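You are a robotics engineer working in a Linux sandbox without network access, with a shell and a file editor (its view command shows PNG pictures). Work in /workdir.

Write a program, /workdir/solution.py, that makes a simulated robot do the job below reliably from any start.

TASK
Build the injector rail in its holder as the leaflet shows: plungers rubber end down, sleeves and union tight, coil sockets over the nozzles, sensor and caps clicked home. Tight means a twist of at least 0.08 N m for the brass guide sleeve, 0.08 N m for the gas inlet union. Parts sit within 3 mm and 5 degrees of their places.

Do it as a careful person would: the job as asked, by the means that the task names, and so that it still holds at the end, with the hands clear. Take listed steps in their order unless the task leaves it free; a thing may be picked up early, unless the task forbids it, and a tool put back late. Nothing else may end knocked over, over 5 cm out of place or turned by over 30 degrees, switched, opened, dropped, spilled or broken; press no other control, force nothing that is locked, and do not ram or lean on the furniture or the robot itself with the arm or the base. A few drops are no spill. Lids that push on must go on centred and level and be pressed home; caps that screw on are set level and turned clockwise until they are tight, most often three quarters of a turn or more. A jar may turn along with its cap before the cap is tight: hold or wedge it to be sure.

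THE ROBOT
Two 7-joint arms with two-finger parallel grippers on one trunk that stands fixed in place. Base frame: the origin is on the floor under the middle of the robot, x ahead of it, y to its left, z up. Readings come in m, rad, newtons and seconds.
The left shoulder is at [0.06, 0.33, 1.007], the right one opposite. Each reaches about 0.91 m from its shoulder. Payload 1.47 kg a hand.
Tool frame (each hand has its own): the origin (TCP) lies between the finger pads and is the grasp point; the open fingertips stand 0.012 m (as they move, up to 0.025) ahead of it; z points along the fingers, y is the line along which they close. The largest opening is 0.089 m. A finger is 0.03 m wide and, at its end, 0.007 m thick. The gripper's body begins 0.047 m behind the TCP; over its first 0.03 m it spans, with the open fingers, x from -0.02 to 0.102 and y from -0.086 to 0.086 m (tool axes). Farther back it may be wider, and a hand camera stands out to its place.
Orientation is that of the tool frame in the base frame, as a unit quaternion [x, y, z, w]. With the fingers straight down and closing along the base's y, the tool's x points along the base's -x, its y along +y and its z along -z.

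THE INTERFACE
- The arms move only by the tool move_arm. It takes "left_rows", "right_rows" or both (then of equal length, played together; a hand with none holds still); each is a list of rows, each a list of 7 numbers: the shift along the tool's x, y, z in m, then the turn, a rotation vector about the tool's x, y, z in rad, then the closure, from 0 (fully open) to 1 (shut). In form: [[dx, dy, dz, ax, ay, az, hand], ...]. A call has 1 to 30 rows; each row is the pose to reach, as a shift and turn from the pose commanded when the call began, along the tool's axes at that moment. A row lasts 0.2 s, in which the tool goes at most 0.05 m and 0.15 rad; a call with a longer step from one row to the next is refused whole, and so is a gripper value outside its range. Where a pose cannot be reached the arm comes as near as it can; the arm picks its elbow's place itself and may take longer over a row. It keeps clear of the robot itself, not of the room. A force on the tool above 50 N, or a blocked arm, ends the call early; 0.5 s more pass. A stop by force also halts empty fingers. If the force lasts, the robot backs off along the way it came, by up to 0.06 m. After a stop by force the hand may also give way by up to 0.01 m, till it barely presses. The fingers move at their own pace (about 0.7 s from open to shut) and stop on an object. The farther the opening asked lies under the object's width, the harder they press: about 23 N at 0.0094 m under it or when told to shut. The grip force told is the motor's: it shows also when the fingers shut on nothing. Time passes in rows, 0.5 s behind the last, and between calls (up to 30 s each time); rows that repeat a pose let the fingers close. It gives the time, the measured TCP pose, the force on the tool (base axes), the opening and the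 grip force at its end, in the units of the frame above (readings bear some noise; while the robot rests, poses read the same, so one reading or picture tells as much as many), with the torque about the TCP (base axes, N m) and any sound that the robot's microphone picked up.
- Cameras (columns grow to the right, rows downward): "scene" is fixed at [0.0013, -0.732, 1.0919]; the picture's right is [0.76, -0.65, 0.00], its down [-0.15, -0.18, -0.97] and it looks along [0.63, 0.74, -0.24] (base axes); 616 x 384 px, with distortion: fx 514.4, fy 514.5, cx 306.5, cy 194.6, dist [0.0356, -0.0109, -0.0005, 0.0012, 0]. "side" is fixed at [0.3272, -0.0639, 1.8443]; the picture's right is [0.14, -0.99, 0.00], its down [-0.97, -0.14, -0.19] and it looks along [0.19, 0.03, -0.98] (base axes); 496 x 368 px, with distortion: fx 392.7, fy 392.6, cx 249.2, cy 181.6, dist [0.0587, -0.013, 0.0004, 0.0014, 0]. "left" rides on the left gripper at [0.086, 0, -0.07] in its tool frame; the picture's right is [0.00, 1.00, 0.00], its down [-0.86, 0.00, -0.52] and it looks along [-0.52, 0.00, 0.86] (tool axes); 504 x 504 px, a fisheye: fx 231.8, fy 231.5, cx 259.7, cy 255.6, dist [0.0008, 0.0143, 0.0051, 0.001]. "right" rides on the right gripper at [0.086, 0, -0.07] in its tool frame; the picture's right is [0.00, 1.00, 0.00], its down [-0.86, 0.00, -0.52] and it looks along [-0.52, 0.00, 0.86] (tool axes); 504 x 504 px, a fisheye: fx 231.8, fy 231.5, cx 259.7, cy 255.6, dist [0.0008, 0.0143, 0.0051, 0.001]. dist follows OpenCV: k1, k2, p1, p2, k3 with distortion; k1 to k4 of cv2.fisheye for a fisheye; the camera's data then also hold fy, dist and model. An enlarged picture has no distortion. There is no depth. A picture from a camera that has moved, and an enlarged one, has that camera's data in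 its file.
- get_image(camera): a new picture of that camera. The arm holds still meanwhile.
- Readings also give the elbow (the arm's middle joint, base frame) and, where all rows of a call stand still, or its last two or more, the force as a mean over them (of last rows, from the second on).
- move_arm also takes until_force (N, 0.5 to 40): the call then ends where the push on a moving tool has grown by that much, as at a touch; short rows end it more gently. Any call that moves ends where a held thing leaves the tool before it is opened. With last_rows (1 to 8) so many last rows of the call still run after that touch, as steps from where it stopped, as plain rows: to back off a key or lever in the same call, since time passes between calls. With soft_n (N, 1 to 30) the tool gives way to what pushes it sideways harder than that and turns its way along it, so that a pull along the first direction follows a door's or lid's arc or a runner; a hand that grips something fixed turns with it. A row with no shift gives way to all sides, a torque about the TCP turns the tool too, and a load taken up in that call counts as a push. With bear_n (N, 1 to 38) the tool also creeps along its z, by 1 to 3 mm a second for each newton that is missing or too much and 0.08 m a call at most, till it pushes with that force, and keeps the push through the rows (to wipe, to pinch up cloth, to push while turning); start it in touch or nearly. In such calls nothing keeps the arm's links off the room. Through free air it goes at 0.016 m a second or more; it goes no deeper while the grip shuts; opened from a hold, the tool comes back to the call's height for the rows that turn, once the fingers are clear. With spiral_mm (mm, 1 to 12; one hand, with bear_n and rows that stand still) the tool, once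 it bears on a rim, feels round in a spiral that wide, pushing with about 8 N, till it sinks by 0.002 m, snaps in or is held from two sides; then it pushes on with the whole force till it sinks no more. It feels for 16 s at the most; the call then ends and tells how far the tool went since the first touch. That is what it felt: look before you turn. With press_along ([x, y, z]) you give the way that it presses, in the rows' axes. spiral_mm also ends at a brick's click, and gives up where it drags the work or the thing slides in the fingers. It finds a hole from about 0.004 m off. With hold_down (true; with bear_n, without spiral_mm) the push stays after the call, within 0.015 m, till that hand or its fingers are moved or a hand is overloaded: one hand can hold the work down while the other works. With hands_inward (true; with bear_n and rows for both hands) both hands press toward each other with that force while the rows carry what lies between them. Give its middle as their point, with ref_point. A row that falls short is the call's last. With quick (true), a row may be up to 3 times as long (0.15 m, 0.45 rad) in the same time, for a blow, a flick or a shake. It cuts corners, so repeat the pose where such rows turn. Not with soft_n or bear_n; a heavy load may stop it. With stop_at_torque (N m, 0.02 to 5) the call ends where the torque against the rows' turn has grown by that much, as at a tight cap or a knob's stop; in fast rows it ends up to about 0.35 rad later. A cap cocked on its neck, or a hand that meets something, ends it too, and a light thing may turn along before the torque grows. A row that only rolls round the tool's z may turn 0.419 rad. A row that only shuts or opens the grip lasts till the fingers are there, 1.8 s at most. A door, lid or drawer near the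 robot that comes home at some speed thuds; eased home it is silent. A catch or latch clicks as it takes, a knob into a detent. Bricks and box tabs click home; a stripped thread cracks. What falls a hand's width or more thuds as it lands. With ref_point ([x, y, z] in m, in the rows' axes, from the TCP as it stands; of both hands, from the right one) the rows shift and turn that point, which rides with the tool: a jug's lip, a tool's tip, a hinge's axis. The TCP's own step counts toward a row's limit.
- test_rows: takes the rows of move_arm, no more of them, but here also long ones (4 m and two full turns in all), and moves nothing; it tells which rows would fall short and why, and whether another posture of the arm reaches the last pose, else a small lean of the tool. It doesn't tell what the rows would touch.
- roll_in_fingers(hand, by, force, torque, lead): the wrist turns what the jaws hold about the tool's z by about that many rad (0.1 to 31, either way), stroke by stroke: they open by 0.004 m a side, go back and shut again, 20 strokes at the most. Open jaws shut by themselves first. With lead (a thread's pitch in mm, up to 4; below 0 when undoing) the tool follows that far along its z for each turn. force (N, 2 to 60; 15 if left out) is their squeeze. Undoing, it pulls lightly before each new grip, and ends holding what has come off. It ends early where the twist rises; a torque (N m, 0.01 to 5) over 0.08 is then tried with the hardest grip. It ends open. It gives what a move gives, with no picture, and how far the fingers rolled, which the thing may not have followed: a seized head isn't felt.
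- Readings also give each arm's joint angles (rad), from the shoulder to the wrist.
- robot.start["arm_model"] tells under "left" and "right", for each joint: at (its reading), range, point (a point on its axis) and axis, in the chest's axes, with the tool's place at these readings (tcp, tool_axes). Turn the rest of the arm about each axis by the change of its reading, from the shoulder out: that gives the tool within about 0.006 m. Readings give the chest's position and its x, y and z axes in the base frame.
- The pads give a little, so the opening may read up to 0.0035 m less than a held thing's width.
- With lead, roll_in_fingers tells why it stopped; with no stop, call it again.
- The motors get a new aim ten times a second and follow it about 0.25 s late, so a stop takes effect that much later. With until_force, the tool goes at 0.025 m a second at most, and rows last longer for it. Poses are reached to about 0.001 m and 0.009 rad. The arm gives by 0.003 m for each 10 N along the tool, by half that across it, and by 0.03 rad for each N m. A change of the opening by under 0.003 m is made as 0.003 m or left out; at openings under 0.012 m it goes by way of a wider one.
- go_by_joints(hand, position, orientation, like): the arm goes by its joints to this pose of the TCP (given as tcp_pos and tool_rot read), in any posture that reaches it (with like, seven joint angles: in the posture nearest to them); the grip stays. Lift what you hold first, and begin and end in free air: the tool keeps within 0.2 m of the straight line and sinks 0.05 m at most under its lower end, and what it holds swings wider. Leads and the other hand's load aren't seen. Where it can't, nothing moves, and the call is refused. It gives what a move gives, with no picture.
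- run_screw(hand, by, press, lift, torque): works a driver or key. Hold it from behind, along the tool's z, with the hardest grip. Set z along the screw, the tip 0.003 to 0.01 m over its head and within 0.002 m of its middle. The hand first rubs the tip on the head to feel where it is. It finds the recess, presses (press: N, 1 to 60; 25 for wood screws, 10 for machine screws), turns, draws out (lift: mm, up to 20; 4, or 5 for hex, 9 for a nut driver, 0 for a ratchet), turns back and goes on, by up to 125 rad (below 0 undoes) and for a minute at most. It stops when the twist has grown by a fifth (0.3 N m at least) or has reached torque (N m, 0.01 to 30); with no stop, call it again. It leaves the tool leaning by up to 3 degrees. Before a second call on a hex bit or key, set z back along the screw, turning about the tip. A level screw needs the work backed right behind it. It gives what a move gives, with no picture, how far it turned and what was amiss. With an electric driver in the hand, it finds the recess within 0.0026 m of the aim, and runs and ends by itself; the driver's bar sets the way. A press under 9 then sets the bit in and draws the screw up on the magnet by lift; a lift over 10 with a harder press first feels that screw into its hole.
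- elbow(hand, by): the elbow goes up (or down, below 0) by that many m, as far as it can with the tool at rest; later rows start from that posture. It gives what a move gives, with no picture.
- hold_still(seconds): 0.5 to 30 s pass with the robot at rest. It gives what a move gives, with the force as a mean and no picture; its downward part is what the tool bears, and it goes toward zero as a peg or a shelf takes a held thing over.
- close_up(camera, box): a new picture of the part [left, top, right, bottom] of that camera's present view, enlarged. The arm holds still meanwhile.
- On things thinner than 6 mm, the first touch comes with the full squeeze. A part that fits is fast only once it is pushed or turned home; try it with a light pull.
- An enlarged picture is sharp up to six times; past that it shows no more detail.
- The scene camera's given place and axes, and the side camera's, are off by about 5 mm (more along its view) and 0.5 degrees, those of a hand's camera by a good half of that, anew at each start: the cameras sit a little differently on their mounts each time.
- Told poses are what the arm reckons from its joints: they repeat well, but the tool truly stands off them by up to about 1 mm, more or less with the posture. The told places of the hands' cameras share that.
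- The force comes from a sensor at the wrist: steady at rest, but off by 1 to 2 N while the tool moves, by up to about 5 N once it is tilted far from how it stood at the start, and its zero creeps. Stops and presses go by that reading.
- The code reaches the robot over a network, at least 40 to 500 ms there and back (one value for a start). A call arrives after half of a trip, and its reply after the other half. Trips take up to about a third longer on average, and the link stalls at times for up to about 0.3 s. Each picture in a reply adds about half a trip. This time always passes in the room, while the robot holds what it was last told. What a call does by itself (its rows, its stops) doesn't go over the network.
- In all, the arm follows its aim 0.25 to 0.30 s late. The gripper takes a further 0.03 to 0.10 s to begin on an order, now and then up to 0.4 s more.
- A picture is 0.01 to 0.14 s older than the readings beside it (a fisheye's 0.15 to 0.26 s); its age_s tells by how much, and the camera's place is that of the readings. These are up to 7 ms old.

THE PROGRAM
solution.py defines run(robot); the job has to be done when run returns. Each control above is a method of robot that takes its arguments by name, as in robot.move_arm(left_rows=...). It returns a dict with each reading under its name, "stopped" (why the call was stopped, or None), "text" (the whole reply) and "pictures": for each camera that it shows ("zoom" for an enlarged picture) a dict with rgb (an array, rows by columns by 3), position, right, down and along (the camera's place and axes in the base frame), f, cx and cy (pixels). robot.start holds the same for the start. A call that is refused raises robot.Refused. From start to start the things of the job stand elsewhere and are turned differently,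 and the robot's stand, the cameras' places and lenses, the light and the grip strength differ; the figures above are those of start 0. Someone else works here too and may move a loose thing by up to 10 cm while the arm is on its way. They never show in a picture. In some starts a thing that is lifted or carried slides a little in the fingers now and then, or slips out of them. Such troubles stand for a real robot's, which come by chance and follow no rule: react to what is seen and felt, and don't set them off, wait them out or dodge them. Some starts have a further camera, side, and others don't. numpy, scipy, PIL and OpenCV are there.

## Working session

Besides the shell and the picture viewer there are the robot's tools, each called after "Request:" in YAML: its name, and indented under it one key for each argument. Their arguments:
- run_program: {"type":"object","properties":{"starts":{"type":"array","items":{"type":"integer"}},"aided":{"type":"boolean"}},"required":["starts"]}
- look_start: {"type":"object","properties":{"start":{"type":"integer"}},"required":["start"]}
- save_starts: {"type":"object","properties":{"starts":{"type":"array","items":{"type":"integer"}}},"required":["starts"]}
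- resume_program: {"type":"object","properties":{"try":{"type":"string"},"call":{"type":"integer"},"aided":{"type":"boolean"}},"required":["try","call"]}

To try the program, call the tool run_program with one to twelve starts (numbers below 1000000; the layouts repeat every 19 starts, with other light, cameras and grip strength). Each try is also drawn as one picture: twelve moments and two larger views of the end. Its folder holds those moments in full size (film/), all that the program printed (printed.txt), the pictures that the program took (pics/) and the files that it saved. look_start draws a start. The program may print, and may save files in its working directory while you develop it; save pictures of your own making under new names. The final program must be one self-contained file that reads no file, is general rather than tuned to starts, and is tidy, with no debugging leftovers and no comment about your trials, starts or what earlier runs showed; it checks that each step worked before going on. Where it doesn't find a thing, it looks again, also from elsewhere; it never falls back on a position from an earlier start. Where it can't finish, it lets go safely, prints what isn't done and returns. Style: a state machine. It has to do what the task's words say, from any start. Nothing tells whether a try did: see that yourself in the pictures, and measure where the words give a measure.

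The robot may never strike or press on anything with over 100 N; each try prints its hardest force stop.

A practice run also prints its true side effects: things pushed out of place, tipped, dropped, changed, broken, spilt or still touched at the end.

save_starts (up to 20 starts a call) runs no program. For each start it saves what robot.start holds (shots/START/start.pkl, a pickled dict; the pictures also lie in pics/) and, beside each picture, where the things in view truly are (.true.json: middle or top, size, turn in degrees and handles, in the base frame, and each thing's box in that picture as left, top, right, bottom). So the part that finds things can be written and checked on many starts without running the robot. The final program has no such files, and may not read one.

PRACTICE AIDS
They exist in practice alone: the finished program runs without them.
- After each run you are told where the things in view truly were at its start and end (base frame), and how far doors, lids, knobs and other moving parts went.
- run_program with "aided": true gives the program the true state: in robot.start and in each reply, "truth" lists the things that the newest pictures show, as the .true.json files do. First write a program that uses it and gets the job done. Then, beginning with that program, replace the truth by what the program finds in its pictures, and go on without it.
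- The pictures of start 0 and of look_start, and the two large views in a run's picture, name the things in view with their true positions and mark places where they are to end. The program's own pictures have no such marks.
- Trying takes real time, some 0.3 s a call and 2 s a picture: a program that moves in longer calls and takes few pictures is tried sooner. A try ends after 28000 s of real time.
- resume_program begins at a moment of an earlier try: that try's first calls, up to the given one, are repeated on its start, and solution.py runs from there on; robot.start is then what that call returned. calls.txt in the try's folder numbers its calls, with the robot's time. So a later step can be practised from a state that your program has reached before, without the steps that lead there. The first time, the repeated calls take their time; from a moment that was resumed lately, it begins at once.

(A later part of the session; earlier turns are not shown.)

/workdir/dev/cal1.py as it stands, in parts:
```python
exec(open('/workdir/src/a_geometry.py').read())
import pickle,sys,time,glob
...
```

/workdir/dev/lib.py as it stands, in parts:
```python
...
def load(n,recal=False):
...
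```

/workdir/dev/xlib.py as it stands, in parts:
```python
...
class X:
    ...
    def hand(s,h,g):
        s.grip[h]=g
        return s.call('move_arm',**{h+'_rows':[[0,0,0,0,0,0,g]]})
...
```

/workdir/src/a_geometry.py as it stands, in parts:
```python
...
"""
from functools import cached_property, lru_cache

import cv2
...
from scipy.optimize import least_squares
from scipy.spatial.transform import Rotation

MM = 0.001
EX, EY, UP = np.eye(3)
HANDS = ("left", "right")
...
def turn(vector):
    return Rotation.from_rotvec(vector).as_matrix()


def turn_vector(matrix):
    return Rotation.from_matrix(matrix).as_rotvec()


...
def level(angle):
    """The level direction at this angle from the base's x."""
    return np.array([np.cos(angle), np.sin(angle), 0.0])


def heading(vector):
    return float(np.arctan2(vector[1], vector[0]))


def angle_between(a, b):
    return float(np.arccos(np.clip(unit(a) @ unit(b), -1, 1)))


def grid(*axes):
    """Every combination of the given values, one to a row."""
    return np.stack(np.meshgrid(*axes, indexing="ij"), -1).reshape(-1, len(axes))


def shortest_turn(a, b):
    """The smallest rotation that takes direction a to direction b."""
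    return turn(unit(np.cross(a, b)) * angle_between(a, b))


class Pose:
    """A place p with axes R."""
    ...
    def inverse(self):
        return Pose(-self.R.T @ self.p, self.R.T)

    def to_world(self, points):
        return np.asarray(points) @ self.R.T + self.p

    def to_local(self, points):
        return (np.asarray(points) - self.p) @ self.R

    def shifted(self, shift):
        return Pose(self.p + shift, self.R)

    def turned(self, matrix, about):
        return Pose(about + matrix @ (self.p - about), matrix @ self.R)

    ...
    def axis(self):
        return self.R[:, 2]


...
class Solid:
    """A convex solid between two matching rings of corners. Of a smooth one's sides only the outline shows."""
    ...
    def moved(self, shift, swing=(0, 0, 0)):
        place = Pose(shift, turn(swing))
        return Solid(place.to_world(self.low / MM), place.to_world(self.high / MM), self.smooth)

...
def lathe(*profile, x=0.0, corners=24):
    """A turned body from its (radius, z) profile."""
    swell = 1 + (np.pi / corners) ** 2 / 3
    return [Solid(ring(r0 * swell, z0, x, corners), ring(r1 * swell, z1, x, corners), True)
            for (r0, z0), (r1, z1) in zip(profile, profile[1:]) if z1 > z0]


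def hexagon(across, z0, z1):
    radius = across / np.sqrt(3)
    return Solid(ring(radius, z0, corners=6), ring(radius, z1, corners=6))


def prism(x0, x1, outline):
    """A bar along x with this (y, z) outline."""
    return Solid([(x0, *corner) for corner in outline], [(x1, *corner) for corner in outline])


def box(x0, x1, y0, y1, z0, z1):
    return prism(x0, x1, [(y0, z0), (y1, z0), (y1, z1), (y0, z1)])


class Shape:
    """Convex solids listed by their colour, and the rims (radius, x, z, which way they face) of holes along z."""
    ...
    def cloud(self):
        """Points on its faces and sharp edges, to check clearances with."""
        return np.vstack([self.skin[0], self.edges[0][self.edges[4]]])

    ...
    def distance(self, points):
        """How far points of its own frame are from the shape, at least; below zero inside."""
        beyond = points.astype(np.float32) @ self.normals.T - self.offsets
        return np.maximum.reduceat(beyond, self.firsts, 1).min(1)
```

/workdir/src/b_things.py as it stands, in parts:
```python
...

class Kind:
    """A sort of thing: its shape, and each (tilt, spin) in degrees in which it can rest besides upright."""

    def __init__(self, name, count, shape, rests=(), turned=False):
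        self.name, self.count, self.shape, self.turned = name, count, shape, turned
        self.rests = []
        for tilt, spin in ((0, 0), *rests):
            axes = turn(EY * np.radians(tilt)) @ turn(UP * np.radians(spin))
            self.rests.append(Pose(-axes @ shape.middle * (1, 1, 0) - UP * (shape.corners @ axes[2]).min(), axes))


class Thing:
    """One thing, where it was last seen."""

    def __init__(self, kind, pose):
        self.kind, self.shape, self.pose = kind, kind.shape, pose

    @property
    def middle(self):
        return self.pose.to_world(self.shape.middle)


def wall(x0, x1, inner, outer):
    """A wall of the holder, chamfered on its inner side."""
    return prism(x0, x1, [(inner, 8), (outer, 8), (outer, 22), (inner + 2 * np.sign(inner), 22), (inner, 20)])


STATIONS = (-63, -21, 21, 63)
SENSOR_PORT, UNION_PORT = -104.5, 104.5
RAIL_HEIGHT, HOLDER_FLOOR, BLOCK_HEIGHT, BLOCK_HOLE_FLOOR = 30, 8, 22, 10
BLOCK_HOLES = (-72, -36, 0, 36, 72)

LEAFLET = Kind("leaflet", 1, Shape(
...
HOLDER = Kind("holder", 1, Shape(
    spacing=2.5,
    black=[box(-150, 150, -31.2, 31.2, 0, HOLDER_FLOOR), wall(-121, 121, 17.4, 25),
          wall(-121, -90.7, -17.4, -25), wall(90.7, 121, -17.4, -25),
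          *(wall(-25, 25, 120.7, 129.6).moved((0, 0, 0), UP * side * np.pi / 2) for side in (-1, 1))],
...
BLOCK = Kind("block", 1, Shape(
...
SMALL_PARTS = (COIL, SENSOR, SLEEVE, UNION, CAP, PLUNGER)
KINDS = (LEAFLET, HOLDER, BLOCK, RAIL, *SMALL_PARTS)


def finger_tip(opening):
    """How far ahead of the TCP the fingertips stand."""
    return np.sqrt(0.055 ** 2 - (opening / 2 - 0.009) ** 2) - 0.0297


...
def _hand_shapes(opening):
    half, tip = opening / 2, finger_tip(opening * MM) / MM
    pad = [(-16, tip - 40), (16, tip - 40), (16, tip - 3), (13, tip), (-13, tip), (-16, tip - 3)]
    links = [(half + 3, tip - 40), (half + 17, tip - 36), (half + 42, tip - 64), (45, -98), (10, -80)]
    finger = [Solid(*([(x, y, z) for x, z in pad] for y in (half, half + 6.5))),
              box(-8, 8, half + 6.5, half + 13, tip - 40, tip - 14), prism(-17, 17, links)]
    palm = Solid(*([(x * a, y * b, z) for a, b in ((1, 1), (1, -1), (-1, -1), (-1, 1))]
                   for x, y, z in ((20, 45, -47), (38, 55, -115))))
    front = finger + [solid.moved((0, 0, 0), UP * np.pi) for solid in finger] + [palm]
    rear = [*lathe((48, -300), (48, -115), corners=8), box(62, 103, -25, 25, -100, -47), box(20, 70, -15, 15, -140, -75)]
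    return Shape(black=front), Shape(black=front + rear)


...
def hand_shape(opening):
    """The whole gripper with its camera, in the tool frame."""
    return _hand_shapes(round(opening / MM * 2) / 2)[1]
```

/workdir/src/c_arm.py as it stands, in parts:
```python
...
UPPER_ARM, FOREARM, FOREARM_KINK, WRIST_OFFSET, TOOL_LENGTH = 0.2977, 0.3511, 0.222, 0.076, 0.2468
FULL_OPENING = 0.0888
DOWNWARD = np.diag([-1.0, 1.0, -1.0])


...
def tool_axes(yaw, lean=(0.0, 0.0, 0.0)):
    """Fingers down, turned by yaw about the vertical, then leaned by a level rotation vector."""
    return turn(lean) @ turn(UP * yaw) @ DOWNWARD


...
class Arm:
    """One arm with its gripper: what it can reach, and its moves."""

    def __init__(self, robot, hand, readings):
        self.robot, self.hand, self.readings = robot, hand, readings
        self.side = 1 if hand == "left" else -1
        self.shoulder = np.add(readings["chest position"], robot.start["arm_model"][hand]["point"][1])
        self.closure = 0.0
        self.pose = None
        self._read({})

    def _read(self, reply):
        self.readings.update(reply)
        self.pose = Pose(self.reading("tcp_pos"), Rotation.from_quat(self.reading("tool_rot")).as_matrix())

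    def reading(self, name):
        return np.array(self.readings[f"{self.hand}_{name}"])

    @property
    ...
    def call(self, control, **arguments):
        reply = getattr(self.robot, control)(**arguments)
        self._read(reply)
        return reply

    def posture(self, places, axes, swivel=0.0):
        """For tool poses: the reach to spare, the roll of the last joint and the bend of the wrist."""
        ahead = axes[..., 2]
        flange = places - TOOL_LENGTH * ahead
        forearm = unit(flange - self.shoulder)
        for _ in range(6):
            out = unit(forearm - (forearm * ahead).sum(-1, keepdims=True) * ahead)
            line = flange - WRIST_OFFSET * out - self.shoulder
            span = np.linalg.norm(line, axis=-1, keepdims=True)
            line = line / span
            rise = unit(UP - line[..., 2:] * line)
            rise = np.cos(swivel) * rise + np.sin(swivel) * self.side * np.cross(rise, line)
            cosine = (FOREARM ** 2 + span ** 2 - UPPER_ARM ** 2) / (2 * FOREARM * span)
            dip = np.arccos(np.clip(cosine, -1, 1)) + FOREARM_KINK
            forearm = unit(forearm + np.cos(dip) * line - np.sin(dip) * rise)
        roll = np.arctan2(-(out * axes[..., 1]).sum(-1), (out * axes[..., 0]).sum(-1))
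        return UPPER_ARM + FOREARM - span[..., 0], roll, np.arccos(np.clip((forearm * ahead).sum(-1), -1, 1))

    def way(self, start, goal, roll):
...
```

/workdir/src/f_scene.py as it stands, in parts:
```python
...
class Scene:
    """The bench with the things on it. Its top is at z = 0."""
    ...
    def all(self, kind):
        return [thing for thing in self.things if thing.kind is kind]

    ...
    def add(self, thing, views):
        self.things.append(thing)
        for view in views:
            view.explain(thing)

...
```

```bash
cd /workdir && python3 - <<'EOF'
s=open('src/b_things.py').read()
a=s.index('class Kind:'); b=s.index('def finger_tip')
s=s[:a]+'''class Kind:
    """A sort of thing.

    rests: each (tilt, spin) in degrees in which it can rest besides upright.
    jaws: where it can be gripped, as (closing direction, width, middle); the first is the grip for seating it.
    A turned thing looks the same all round its z, and a closing direction of None is any across that.
    """

    def __init__(self, name, count, shape, rests=(), jaws=(), turned=False):
        self.name, self.count, self.shape, self.turned = name, count, shape, turned
        self.jaws = [(closing, width * MM, np.array(middle) * MM) for closing, width, middle in jaws]
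        self.rests = []
        for tilt, spin in ((0, 0), *rests):
            axes = turn(EY * np.radians(tilt)) @ turn(UP * np.radians(spin))
            self.rests.append(Pose(-axes @ shape.middle * (1, 1, 0) - UP * (shape.corners @ axes[2]).min(), axes))


class Thing:
    """One thing, where it was last seen."""

    def __init__(self, kind, pose):
        self.kind, self.shape, self.pose = kind, kind.shape, pose

    @property
    def middle(self):
        return self.pose.to_world(self.shape.middle)

    @property
    def bottom(self):
        return self.pose.to_world(self.shape.corners)[:, 2].min()

    @property
    def tilt(self):
        return angle_between(self.pose.axis, UP)


def wall(x0, x1, inner, outer):
    """A wall of the holder, chamfered on its inner side."""
    return prism(x0, x1, [(inner, 8), (outer, 8), (outer, 22), (inner + 2 * np.sign(inner), 22), (inner, 20)])


def round_jaws(width, heights, length):
    """Grips across a turned part at these heights, and the one from end to end."""
    return [*((None, width, (0, 0, height)) for height in heights), (UP, length, (0, 0, length / 2))]


STATIONS = (-63, -21, 21, 63)
SENSOR_PORT, UNION_PORT = -104.5, 104.5
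RAIL_HEIGHT, HOLDER_FLOOR, BLOCK_HEIGHT, BLOCK_HOLE_FLOOR = 30, 8, 22, 10
BLOCK_HOLES = (-72, -36, 0, 36, 72)

LEAFLET = Kind("leaflet", 1, Shape(spacing=8, steel=[prism(-212, 212, [(0, 0), (190, 0), (147, 265)])]))
HOLDER = Kind("holder", 1, Shape(
    spacing=2.5,
    black=[box(-150, 150, -31.2, 31.2, 0, HOLDER_FLOOR), wall(-121, 121, 17.4, 25),
           wall(-121, -90.7, -17.4, -25), wall(90.7, 121, -17.4, -25),
           *(wall(-25, 25, 120.7, 129.6).moved((0, 0, 0), UP * side * np.pi / 2) for side in (-1, 1))],
    steel=[*lathe((7.8, 8), (7.8, 9.5), x=-140.6), *lathe((7.8, 8), (7.8, 9.5), x=140.6)]))
BLOCK = Kind("block", 1, Shape(
    [(7, x, BLOCK_HEIGHT, 1) for x in BLOCK_HOLES], 2.5, wood=[box(-90, 90, -26, 26, 0, BLOCK_HEIGHT)]))
RAIL = Kind("rail", 1, Shape(
    [(6.4, SENSOR_PORT, RAIL_HEIGHT, 1), (8.2, UNION_PORT, RAIL_HEIGHT, 1),
     *((9.6, x, RAIL_HEIGHT, 1) for x in STATIONS)], 2,
    steel=[box(-120, 120, -17, 17, 0, RAIL_HEIGHT)],
    brass=[solid.moved((x, -17, 10.5), EX * np.pi / 2) for x in STATIONS
           for solid in lathe((5, 0), (5, 4), (3, 4), (3, 19), corners=12)]),
    jaws=[(EY, 34, (0, 0, 24.5))])
PLUNGER = Kind("plunger", 4, Shape(
    spacing=1.2, black=lathe((5, 0), (5, 1.5)), steel=lathe((6, 1.5), (6, 35), (5.1, 36))),
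    [(90, 0)], round_jaws(12, (30, 26, 18, 8), 36), turned=True)
SLEEVE = Kind("sleeve", 4, Shape(
    [(6.6, 0, 0, -1)],
    brass=[*lathe((8.2, 0), (9, 0.8), (9, 6)), hexagon(22, 6, 14),
           *lathe((8, 14), (8, 44), (7, 45), (5, 45), (5, 51), (4, 52))]),
    [(95.6, 30)], round_jaws(16, (37, 33, 28, 41), 52), turned=True)
SENSOR = Kind("sensor", 1, Shape(
    brass=lathe((5.2, 0), (6, 0.8), (6, 10)), blue=lathe((10, 10), (10, 22.7), (8.7, 24), (7, 24), (7, 34.5))),
    [(90, 0)], round_jaws(20, (19.5, 24.5), 34.5), turned=True)
UNION = Kind("union", 1, Shape(
    steel=[*lathe((7.2, 0), (8, 0.8), (8, 6)), hexagon(21, 6, 16),
           *lathe((6, 16), (6, 22.5), (7, 22.5), (5.8, 29), (7, 29), (5.8, 35.5), (7, 35.5), (5.8, 42))]),
    [(97, 30)], round_jaws(14, (28, 32, 36), 42), turned=True)
COIL = Kind("coil", 4, Shape(
    [(8.2, 0, 30.5, 1), (8.2, 0, 0, -1)],
    brass=[box(-12, 12, -13, 15.5, 0, 1.5), box(-12, 12, -13, 15.5, 29, 30.5), box(-12, 12, 13.5, 15.5, 1.5, 29)],
    red=[box(-14, 14, -15, 13.5, 1.5, 29)], black=[box(-8, 8, -27, -15, 17, 26.4)]),
    [(90, 0), (90, 180), (90, -90), (180, 0)],
    [(EX, 28, (0, 0, 24)), (EY, 42.5, (0, -5.75, 23)), (EX, 28, (0, 0, 7))])
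CAP = Kind("cap", 4, Shape(spacing=1.2, black=lathe((9.9, 0), (9.9, 10.5), (8.4, 12))),
           [(90, 0)], round_jaws(19.8, (9.5, 3), 12), turned=True)
SMALL_PARTS = (COIL, SENSOR, SLEEVE, UNION, CAP, PLUNGER)
KINDS = (LEAFLET, HOLDER, BLOCK, RAIL, *SMALL_PARTS)


'''+s[b:]
s=s.replace("(16, tip - 3), (13, tip), (-13, tip), (-16, tip - 3)","(16, tip - 2), (14, tip), (-14, tip), (-16, tip - 2)")
open('src/b_things.py','w').write(s)

s=open('src/c_arm.py').read()
s=s.replace('''        self.shoulder = np.add(readings["chest position"], robot.start["arm_model"][hand]["point"][1])
        self.closure = 0.0
        self.pose = None
        self._read({})

    def _read(self, reply):
        self.readings.update(reply)
        self.pose = Pose(self.reading("tcp_pos"), Rotation.from_quat(self.reading("tool_rot")).as_matrix())

    def reading(self, name):
        return np.array(self.readings[f"{self.hand}_{name}"])
''','''        self.told_shoulder = np.add(readings["chest position"], robot.start["arm_model"][hand]["point"][1])
        self.bench = USUAL_BENCH_HEIGHT
        self.closure = 0.0

    def reading(self, name):
        return np.array(self.readings[f"{self.hand}_{name}"])

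    def told_pose(self):
        return Pose(self.reading("tcp_pos"), Rotation.from_quat(self.reading("tool_rot")).as_matrix())

    @property
    def pose(self):
        return self.told_pose().shifted(-UP * self.bench)

    @property
    def shoulder(self):
        return self.told_shoulder - UP * self.bench
''')
s=s.replace("        self._read(reply)\n","        self.readings.update(reply)\n")
s=s.replace('''FULL_OPENING = 0.0888
''','''FULL_OPENING = 0.0888
USUAL_BENCH_HEIGHT = 0.74
''')
s=s.replace('''    """One arm with its gripper: what it can reach, and its moves."""''','''    """One arm with its gripper: what it can reach, and its moves. Heights count from the bench as it finds it."""''')
s=s.replace('''the roll of the last joint and the bend of the wrist."""''','''the roll of the last joint, the bend of the wrist and its place."""''')
s=s.replace('''        return UPPER_ARM + FOREARM - span[..., 0], roll, np.arccos(np.clip((forearm * ahead).sum(-1), -1, 1))
''','''        bend = np.arccos(np.clip((forearm * ahead).sum(-1), -1, 1))
        return UPPER_ARM + FOREARM - span[..., 0], roll, bend, flange - WRIST_OFFSET * out

    def strain(self, places, axes):
        """For tool poses: 0 where the arm is at ease, more near its limits and infinite beyond them."""
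        spare, roll, bend, _ = self.posture(places, axes)
        margins = np.array([(spare - 0.004) / 0.04, (0.45 - spare) / 0.08, (2.85 - np.abs(roll)) / 0.7,
                            (bend - 0.33) / 0.3, (2.5 - bend) / 0.4])
        return np.where(margins.min(0) > 0, (np.maximum(1 - margins, 0) ** 2).sum(0), np.inf)
''')
open('src/c_arm.py','w').write(s)

s=open('src/f_scene.py').read()
s+='''
    def blockers(self, shape, pose, margin, besides=()):
        """The things that come within a margin of a shape at this pose."""
        corners = pose.to_world(shape.corners)
        low, high = corners.min(0) - margin, corners.max(0) + margin
        for thing in self.things:
            if thing not in besides and np.linalg.norm(thing.middle - np.clip(thing.middle, low, high)) < thing.shape.radius:
                points = thing.pose.to_world(thing.shape.cloud)
                points = points[((points > low) & (points < high)).all(1)]
                if len(points) and shape.distance(pose.to_local(points)).min() < margin:
                    yield thing

    def fits(self, shape, pose, margin, besides=(), above_bench=0.8 * MM):
        return (pose.to_world(shape.corners)[:, 2].min() > above_bench
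                and not any(self.blockers(shape, pose, margin, besides)))

    def hand_fits(self, arm, tool, opening, margin, besides=(), above_bench=0.8 * MM):
        wrist = Pose(arm.posture(tool.p, tool.R)[3])
        return (self.fits(hand_shape(opening), tool, margin, besides, above_bench)
                and self.fits(WRIST, wrist, 10 * MM, above_bench=10 * MM))

    def free_spots(self, besides):
        """Spots on the near part of the bench, each with the room that there is round it."""
        spots = grid(np.arange(0.3, 0.7, 0.02), np.arange(-0.5, 0.51, 0.02), [0.0])
        room = -self.bench.distance(spots)
        for thing in self.things:
            if thing not in besides:
                points = thing.pose.to_world(thing.shape.cloud[::9])[:, :2]
                room = np.minimum(room, cKDTree(points).query(spots[:, :2])[0])
        return spots, room
'''
open('src/f_scene.py','w').write(s)
s=open('src/a_geometry.py').read().replace("from scipy.spatial.transform","from scipy.spatial import cKDTree\nfrom scipy.spatial.transform").replace("from functools import cached_property, lru_cache\n","from dataclasses import dataclass, replace\nfrom functools import cached_property, lru_cache\nfrom itertools import islice\n")
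open('src/a_geometry.py','w').write(s)
s=open('src/b_things.py').read()
s=s.replace('''

def finger_tip(''','''WRIST = Shape(steel=lathe((35, -55), (55, -25), (55, 25), (35, 55), corners=8))


def finger_tip(''').replace("*SMALL_PARTS)\nWRIST","*SMALL_PARTS)\nWRIST")
open('src/b_things.py','w').write(s)
EOF
cat > src/g_planner.py <<'EOF'


# ---------------------------------------------------------------- planning how to move a part

LEANS = np.radians([0, 10, -10, 20, -20, 25, -25, 30, -30, 35, -35, 40, -40, 45, 50, 55, 60, 65])
PAD_HALF_WIDTH, BITE = 15 * MM, 6 * MM
HAND_MARGIN = 1.8 * MM
UPRIGHT = np.radians(10)


@dataclass
class Grip:
    """A way to hold a part: which of its jaws, with the tool at this yaw, leaning with the camera up (or down)."""
    arm: Arm
    jaws: int
    yaw: float
    lean: float
    opening: float = 0.0
    cost: float = 0.0

    def width(self, thing):
        return thing.kind.jaws[self.jaws][1]

    def tool(self, thing):
        """Puts the pads' lowest corner under the middle of the jaws, and turns the yaw to suit the thing."""
        closing, width, middle = thing.kind.jaws[self.jaws]
        yaw = min(grip_yaws(thing, closing, self.yaw), key=lambda yaw: -np.cos(yaw - self.yaw), default=self.yaw)
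        contact = thing.pose.to_world(middle)
        drop = np.clip(contact[2] - max(thing.bottom, 0) - 2.4 * MM, 2 * MM, BITE)
        slope, side = np.tan(abs(self.lean)) + 1e-6, 1 if self.lean >= 0 else -1
        aside = (min(drop / slope, 2 * PAD_HALF_WIDTH) - drop * slope) / 2
        axes = tool_axes(yaw) @ turn(EY * self.lean)
        corner = (-side * PAD_HALF_WIDTH, 0, finger_tip(width) - MM)
        return Pose(contact - UP * drop + side * level(yaw) * aside - axes @ corner, axes)


@dataclass
class Transfer:
    """Takes a thing with a grip and brings it to a goal: its seat, or a spot on the bench on the way there."""
    thing: Thing
    grip: Grip
    goal: Pose
    tool_at_goal: Pose
    seat: object = None


def grip_yaws(thing, closing, first=0.0):
    """The yaws of the tool at which the fingers close level along a direction of the thing."""
    if closing is None and abs(thing.pose.axis[2]) > 0.8:
        return first + np.arange(24) * np.pi / 12
    if closing is None:
        return heading(thing.pose.axis) + np.array([0, np.pi])
    direction = thing.pose.R @ closing
    return heading(direction) + np.array([-0.5, 0.5]) * np.pi if abs(direction[2]) < 0.25 else np.array([])


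def quarter_turns_left(thing):
    return int(np.ceil((thing.tilt - UPRIGHT) / np.radians(115)))


class Planner:
    """Finds the first transfer of the shortest chain of them that gets a part to its seat."""

    def __init__(self, scene, arms):
        self.scene, self.arms = scene, arms
        self.banned = []
        self.moving = self.spots = self.room = None

    def begin(self, thing):
        self.moving = thing
        self.spots, self.room = self.scene.free_spots([thing])

    def is_banned(self, arm, tool):
        return any(arm is other and np.linalg.norm(tool.p - pose.p) < 0.02
                   and np.linalg.norm(turn_vector(tool.R.T @ pose.R)) < 0.3 for other, pose in self.banned)

    def opening_for(self, grip, thing, tool):
        """How wide the fingers can be round a thing, coming from above; None if there is no room."""
        width = grip.width(thing)
        local = (tool.inverse() @ thing.pose).to_world(thing.shape.cloud)
        if self.is_banned(grip.arm, tool) or hand_shape(width + 3 * MM).distance(local).min() < 0.7 * MM:
            return None
        for play in (14 * MM, 8 * MM, 4.5 * MM):
            if all(self.scene.hand_fits(grip.arm, tool.shifted(UP * lift), opening, HAND_MARGIN, [self.moving])
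                   for lift, opening in ((0, width + play), (0, width), (15 * MM, width + play))):
                return width + play
        return None

    def grips(self, thing, suits):
        """The suitable grips that the arms reach and have room for, the easiest first."""
        grips = [Grip(arm, jaws, yaw, lean) for jaws, (closing, _, _) in enumerate(thing.kind.jaws)
                 for yaw in grip_yaws(thing, closing) for lean in LEANS for arm in self.arms
                 if np.linalg.norm(thing.middle - arm.shoulder) < 0.93]
        grips = [(grip, grip.tool(thing)) for grip in grips if suits(grip)]
        for arm in self.arms:
            own = [(grip, tool) for grip, tool in grips if grip.arm is arm]
            if own:
                strains = arm.strain(np.array([tool.p for _, tool in own]), np.array([tool.R for _, tool in own]))
                for (grip, tool), strain in zip(own, strains):
                    across = (thing.kind.jaws[grip.jaws][0] is UP) + 0.1 * grip.jaws
                    grip.cost = (strain + 0.6 * abs(grip.lean) + across + np.linalg.norm(tool.p - arm.pose.p)
                                 + 0.05 * np.linalg.norm(turn_vector(tool.R.T @ arm.pose.R)))
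        tight = []
        for grip, tool in sorted((pair for pair in grips if pair[0].cost < np.inf), key=lambda pair: pair[0].cost):
            grip.opening = self.opening_for(grip, thing, tool)
            if grip.opening and grip.opening < grip.width(thing) + 7 * MM:
                tight.append((grip, tool))
            elif grip.opening:
                yield grip, tool
        yield from tight

    def to_seat(self, thing, seat):
        """A transfer straight to the seat, with the fingers pointing down."""
        if thing.tilt > UPRIGHT:
            return None
        failed = set()
        for grip, tool in self.grips(thing, lambda grip: grip.lean == 0 and grip.jaws == 0 and grip.arm not in failed):
            if grip.arm in failed:
                continue
            held = tool.inverse() @ thing.pose
            spins = np.arange(24) * np.pi / 12 if thing.kind.turned else [0]
            goals = [seat.pose @ Pose(R=turn(UP * spin)) for spin in spins]
            tools = [goal @ held.inverse() for goal in goals]
            costs = grip.arm.strain(np.array([each.p for each in tools]), np.array([each.R for each in tools]))
            costs += [0.1 * np.linalg.norm(turn_vector(each.R.T @ tool.R)) for each in tools]
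            for i in np.argsort(costs)[:np.isfinite(costs).sum()]:
                if (not self.is_banned(grip.arm, tools[i])
                        and self.scene.hand_fits(grip.arm, tools[i], grip.width(thing) + 6 * MM, MM, [self.moving])):
                    return Transfer(thing, grip, goals[i], tools[i], seat)
            if thing.kind.turned:
                failed.add(grip.arm)
        return None

    def raised(self, thing, tool):
        """The turns about the closing direction that bring a held thing a quarter turn nearer to upright."""
        if abs(tool.R[:, 1] @ thing.pose.axis) > 0.2:
            return []
        if quarter_turns_left(thing) > 1:
            return [turn(tool.R[:, 1] * side * np.pi / 2) for side in (1, -1)]
        return [shortest_turn(thing.pose.axis, UP)]

    def put_downs(self, thing, grip, tool, swing, near):
        """For each yaw, a transfer to the best free spot, with the thing swung; the easiest first."""
        thing_there = Thing(thing.kind, thing.pose.turned(swing, thing.middle))
        shift = -thing_there.middle * (1, 1, 0) - UP * thing_there.bottom
        pose, tool = thing_there.pose.shifted(shift), tool.turned(swing, thing.middle).shifted(shift)
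        lowest = tool.to_world(hand_shape(grip.width(thing)).corners)[:, 2].min()
        fall = max(0.0, 1.2 * MM - lowest)
        if fall > {CAP: 10 * MM, COIL: 4 * MM}.get(thing.kind, 0.3 * MM) or -tool.axis[2] < np.cos(LEANS[-1] + 0.03):
            return []
        roomy = self.room > thing.shape.radius + 25 * MM
        spots = self.spots[roomy] + UP * fall
        detour = (2 * np.linalg.norm(spots - near, axis=1) + 0.7 * np.linalg.norm(spots - thing.middle, axis=1)
                  - 8 * np.minimum(self.room[roomy] - thing.shape.radius, 0.06))
        options = []
        for yaw in np.arange(-6, 6) * np.pi / 6:
            spin = turn(UP * yaw)
            costs = detour + 0.08 * abs(yaw) + grip.arm.strain(spots + spin @ tool.p, spin @ tool.R)
            order = np.argsort(costs)[:np.isfinite(costs).sum()]
            if len(order):
                options.append((costs[order[0]], [Pose(spots[i], spin) for i in order[:40:4]]))
        for _, places in sorted(options, key=lambda option: option[0]):
            for place in places:
                if (not self.is_banned(grip.arm, place @ tool) and self.scene.hand_fits(
                        grip.arm, place @ tool, grip.width(thing) + 14 * MM, 8 * MM, [self.moving])):
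                    yield Transfer(thing, grip, place @ pose, place @ tool)
                    break

    def relays(self, thing, near, raising):
        """Transfers to other spots on the bench that raise the thing, or that keep its tilt."""
        def suits(grip):
            return not raising or abs(grip.lean) > np.radians(22)

        served = {arm: 0 for arm in self.arms}
        for grip, tool in self.grips(thing, suits):
            for swing in (self.raised(thing, tool) if raising else [np.eye(3)]) if served[grip.arm] < 1 else ():
                for transfer in islice(self.put_downs(thing, grip, tool, swing, near), 3 if thing.tilt < UPRIGHT else 12):
                    served[grip.arm] += 1
                    yield transfer
            if all(served.values()):
                return

    def plan(self, thing, seat, relays):
        """The first transfer of a chain that has so many relays, or None."""
        if relays == 0:
            return self.to_seat(thing, seat)
        turns = quarter_turns_left(thing)
        near = np.array([min(seat.pose.p[0] - 0.13, 0.47), 0.7 * seat.pose.p[1], 0])
        for raising in [True] * (0 < turns <= relays) + [False] * (turns < relays):
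            for transfer in self.relays(thing, near, raising):
                if self.plan(Thing(thing.kind, transfer.goal), seat, relays - 1):
                    return transfer
        return None
EOF
cat > dev/t6.py <<'EOF'
exec(open('/workdir/dev/lib.py').read())
class R: pass
def scene(n):
    T,b=pickle.load(open(f'/workdir/data/s{n}/scene.pkl','rb')); S=Scene(); K={k.name:k for k in KINDS}
    sol=lambda c:Solid(c[:len(c)//2]/MM,c[len(c)//2:]/MM)
    S.bench=Shape(bench=[sol(b)])
    for nm,p,Rm,c in T: S.things.append(Thing(K.get(nm) or Kind('clutter',0,Shape(spacing=5,steel=[sol(c)])),Pose(p,Rm)))
    st=pickle.load(open(f'/workdir/shots/{n}/start.pkl','rb')); r=R(); r.start=st
    return S,[Arm(r,h,st) for h in HANDS]
class Seat:
    def __init__(s,pose): s.pose=pose
def go(n):
    S,arms=scene(n); P=Planner(S,arms); H=S.all(HOLDER)[0].pose; out=[]; t0=time.time()
    steps=[(RAIL,[0],8),(PLUNGER,STATIONS,22),(SLEEVE,STATIONS,32),(SENSOR,[SENSOR_PORT],28),(UNION,[UNION_PORT],32),(COIL,STATIONS,46),(CAP,STATIONS,77)]
    for kind,xs,z in steps:
        seats=[Seat(H@Pose(np.array([x,0,z])*MM)) for x in xs]; parts=S.all(kind); o=kind.name[:3]+':'
        while seats:
            tr=None
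            for d in range(4):
                for th in parts:
                    P.begin(th)
                    for se in sorted(seats,key=lambda s:np.linalg.norm(s.pose.p-th.middle))[:1 if d else 4]:
                        tr=P.plan(th,se,d)
                        if tr: break
                    if tr: break
                if tr: break
            if not tr: o+=' FAIL'+str([p.middle for p in parts]); break
            g=tr.grip; tr.thing.pose=tr.goal
            o+=' '+g.arm.hand[0]+('' if tr.seat else '(%d,%d,%d)'%(g.jaws,round(np.degrees(g.lean)),round(np.degrees(angle_between(tr.tool_at_goal.axis,-UP)))))+('!' if g.opening<g.width(tr.thing)+.007 else '')
            if tr.seat: seats.remove(tr.seat); parts.remove(tr.thing); o+=';'
        out.append(o)
    print(n,'t%.0f'%(time.time()-t0),' '.join(out))
for n in eval(sys.argv[1]): go(n)
EOF
timeout 550 python3 dev/t6.py "range(0,19,2)" > /tmp/a.txt 2>&1 & timeout 550 python3 dev/t6.py "range(1,19,2)"; wait; cat /tmp/a.txt
```

```text
1 t47 rai: l; plu: l; l; l; l(0,0,0) r; sle: r(0,50,46) l; r(0,0,0) l(0,-35,60) l; r(0,0,0) l(0,-35,60) l; r(0,10,10) l(0,-35,60) r; sen: l(1,55,35) l; uni: r(2,0,0) r(1,55,42) r; coi: r; l; FAIL[array([0.73, 0.08, 0.02]), array([0.79, 0.31, 0.02])] cap: l; l; r(0,-20,20) r; r(0,-35,35) l;
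3 t32 rai: l; plu: l; l; l; l(0,-20,20) l; sle: l(0,50,46) l; r(4,20,20) l(0,-35,60) l; r(0,-30,30) r(0,-35,60) l; r(4,25,25) l(0,-35,61) l; sen: l(0,0,0) l(1,-25,65) l; uni: r(2,0,0) r(1,55,42) r; coi: r; l; FAIL[array([0.64, 0.27, 0.02]), array([ 0.88, -0.17,  0.02])] cap: r; l; l; r(0,-10,10) l;
5 t32 rai: l; plu: l; l; l; l(0,65,65) r; sle: r(0,-35,60) l; r(0,-35,61) l; r(0,-35,60) l; l(0,10,10) l(0,-35,60) l; sen: l(1,-25,65) l; uni: r(1,55,42) r; coi: r; l; FAIL[array([ 0.62, -0.33,  0.01]), array([0.53, 0.26, 0.02])] cap: l; l; r; r(0,-20,20) l;
7 t37 rai: l; plu: l; l; l; l(0,-20,20) r; sle: r(0,55,41) r; r(0,50,46) r; l(0,50,46) r; r(0,0,0) l(0,-35,61) l; sen: l(1,-25,65) l; uni: r(1,55,42) r; coi: r; l; FAIL[array([0.62, 0.23, 0.02]), array([ 0.71, -0.01,  0.02])] cap: r; l; r; l;
9 t34 rai: l; plu: l; l; l; l(0,-25,65) l; sle: r(0,-35,61) l; r(0,-35,61) l; r(0,-35,60) l; l(0,-35,61) l; sen: FAIL[array([0.76, 0.42, 0.01])] uni: l(1,65,32) l; coi: l; r; FAIL[array([0.72, 0.16, 0.02]), array([ 0.72, -0.09,  0.02])] cap: l; r; r; l;
11 t25 rai: l; plu: l; l; l; l; sle: r(0,-35,61) l; r(0,50,46) l; r(0,-35,61) l; r(0,-35,61) l; sen: FAIL[array([0.83, 0.5 , 0.01])] uni: r(3,65,65) l(1,55,42) l; coi: l; l; FAIL[array([ 0.67, -0.1 ,  0.02]), array([ 0.77, -0.24,  0.02])] cap: l; r(0,0,0) l; r(0,0,0) l; l(0,45,45) l;
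13 t46 rai: r; plu: l; l; l; l; sle: r(3,-30,66) l; l(0,-35,60) r; l(0,-35,60) l; r(0,0,0) l(0,-35,61) l; sen: l; uni: FAIL[array([ 0.68, -0.05,  0.01])] coi: r; l; FAIL[array([0.74, 0.1 , 0.02]), array([ 0.77, -0.05,  0.02])] cap: l; r; r; l(0,10,10) l(0,65,25) l;
15 t41 rai: r; plu: l; l; l; l; sle: r(0,-35,60) r; r(0,50,46) r; l(0,-35,61) r; r(0,-10,10) r(0,50,45) r; sen: l(0,0,0) l(1,-25,65) r; uni: l(1,55,42) r; coi: r; r; FAIL[array([ 0.69, -0.03,  0.01]), array([0.67, 0.08, 0.01])] cap: r; r; l; r;
17 t45 rai: r; plu: l; l; l; l; sle: r(0,-35,61) r; l(0,-35,60) r; r(0,0,0) r(3,50,45) r; r(1,0,0) l(0,-35,60) r; sen: l(1,-25,65) r; uni: l(1,60,37) r; coi: l; l; FAIL[array([0.67, 0.03, 0.02]), array([0.69, 0.09, 0.02])] cap: r; l; r; r;
0 t22 rai: l; plu: l; l; l; l; sle: l(0,-35,61) r; r(0,65,31) l; r(0,55,41) l; r(0,0,0) l(3,-30,66) l; sen: l(1,-25,65) l; uni: r(2,10,10) r(1,55,42) r; coi: l; r; FAIL[array([0.65, 0.35, 0.02]), array([ 0.75, -0.37,  0.02])] cap: l; l; l; l(0,20,20) l;
2 t31 rai: r; plu: l; l; l; l; sle: r(3,-30,66) r; r(0,-35,61) r; r(0,-35,61) l; r(4,10,10) l(0,-35,60) l; sen: l(0,0,0) l(1,-25,65) l; uni: r(2,0,0) r(1,55,42) r; coi: l; l; FAIL[array([0.78, 0.43, 0.01]), array([0.65, 0.05, 0.02])] cap: l; r; r; r;
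4 t31 rai: r; plu: l; l; l(0,0,0) r; l(0,0,0) r; sle: r(0,-35,61) r; r(0,-35,61) r; r(0,50,46) r; r(0,10,10) r(0,-35,60) r; sen: l(1,-25,65) l; uni: r(1,10,10) r(1,55,42) r; coi: r; r; FAIL[array([0.73, 0.32, 0.02]), array([0.63, 0.02, 0.01])] cap: l; r; r(0,20,20) r; l(0,20,20) r;
6 t72 rai: l; plu: l; l; l; FAIL[array([0.59, 0.18, 0.03])] sle: l(0,-35,61) r; r(0,-35,60) l; r(0,-35,61) r; r(0,-35,61) l; sen: l(1,-25,65) l; uni: l(1,55,42) r; coi: l; r; FAIL[array([0.67, 0.02, 0.01]), array([ 0.63, -0.09,  0.02])] cap: l; l; r; r;
8 t44 rai: r; plu: l; l; r; l(0,0,0) r; sle: r(0,-40,56) l; r(0,-40,55) l; r(0,0,0) r(0,50,46) r; r(0,0,0) r(0,-35,60) r; sen: l(1,65,25)! l; uni: r(1,55,42) r; coi: r; l; FAIL[array([0.49, 0.04, 0.01]), array([ 0.75, -0.03,  0.01])] cap: r; r; l; l;
10 t44 rai: r; plu: l; l; l; r(0,-35,55) r; sle: r(0,-35,61) r; l(0,50,46) r; r(0,-35,60) r; r(3,20,20) r(0,50,46) r; sen: l(1,50,40) l; uni: r(2,0,0) l(1,55,42) r; coi: l; r; FAIL[array([0.41, 0.02, 0.02]), array([ 0.48, -0.05,  0.02])] cap: l; l; r; r;
12 t36 rai: r; plu: l; l; l; l; sle: r(0,50,46) r; r(0,-35,61) l; r(0,-35,61) l; r(0,0,0) r(0,50,46) l; sen: l(1,-25,65) l; uni: r(1,55,42) r; coi: l; l; FAIL[array([ 0.69, -0.06,  0.02]), array([0.74, 0.03, 0.02])] cap: r; l; r; l;
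14 t42 rai: r; plu: l; l; l; l; sle: r(3,-30,66) l; r(3,-30,66) l; l(0,-35,61) r; r(0,0,0) l(0,-35,61) l; sen: l(1,50,40) l; uni: r(2,-10,10) r(1,55,42) r; coi: l; l; FAIL[array([0.64, 0.22, 0.02]), array([ 0.73, -0.2 ,  0.02])] cap: l; r; l; l;
16 t31 rai: r; plu: l; l(0,-25,65) r; l(0,-10,10) r; l(3,0,0) l(0,-25,65) r; sle: r(0,-35,61) r; r(0,-35,61) r; r(3,-30,66) r; r(0,-35,35) r(0,-35,60) l; sen: l(0,-25,25) l(1,-25,65) l; uni: r(1,55,42) r; coi: r; l; FAIL[array([0.53, 0.13, 0.02]), array([ 0.76, -0.12,  0.02])] cap: l; r; r; l(0,0,0) r;
18 t37 rai: l; plu: l; l; l; l; sle: r(0,-35,61) l; r(0,-35,61) l; l(0,-25,25) l(0,-35,60) l; l(0,10,10) l(0,-35,60) l; sen: l(0,0,0) l(1,-25,65) l; uni: r(1,55,42) r; coi: r; r; FAIL[array([0.6 , 0.3 , 0.02]), array([0.55, 0.15, 0.01])] cap: r; l; l; r;
```

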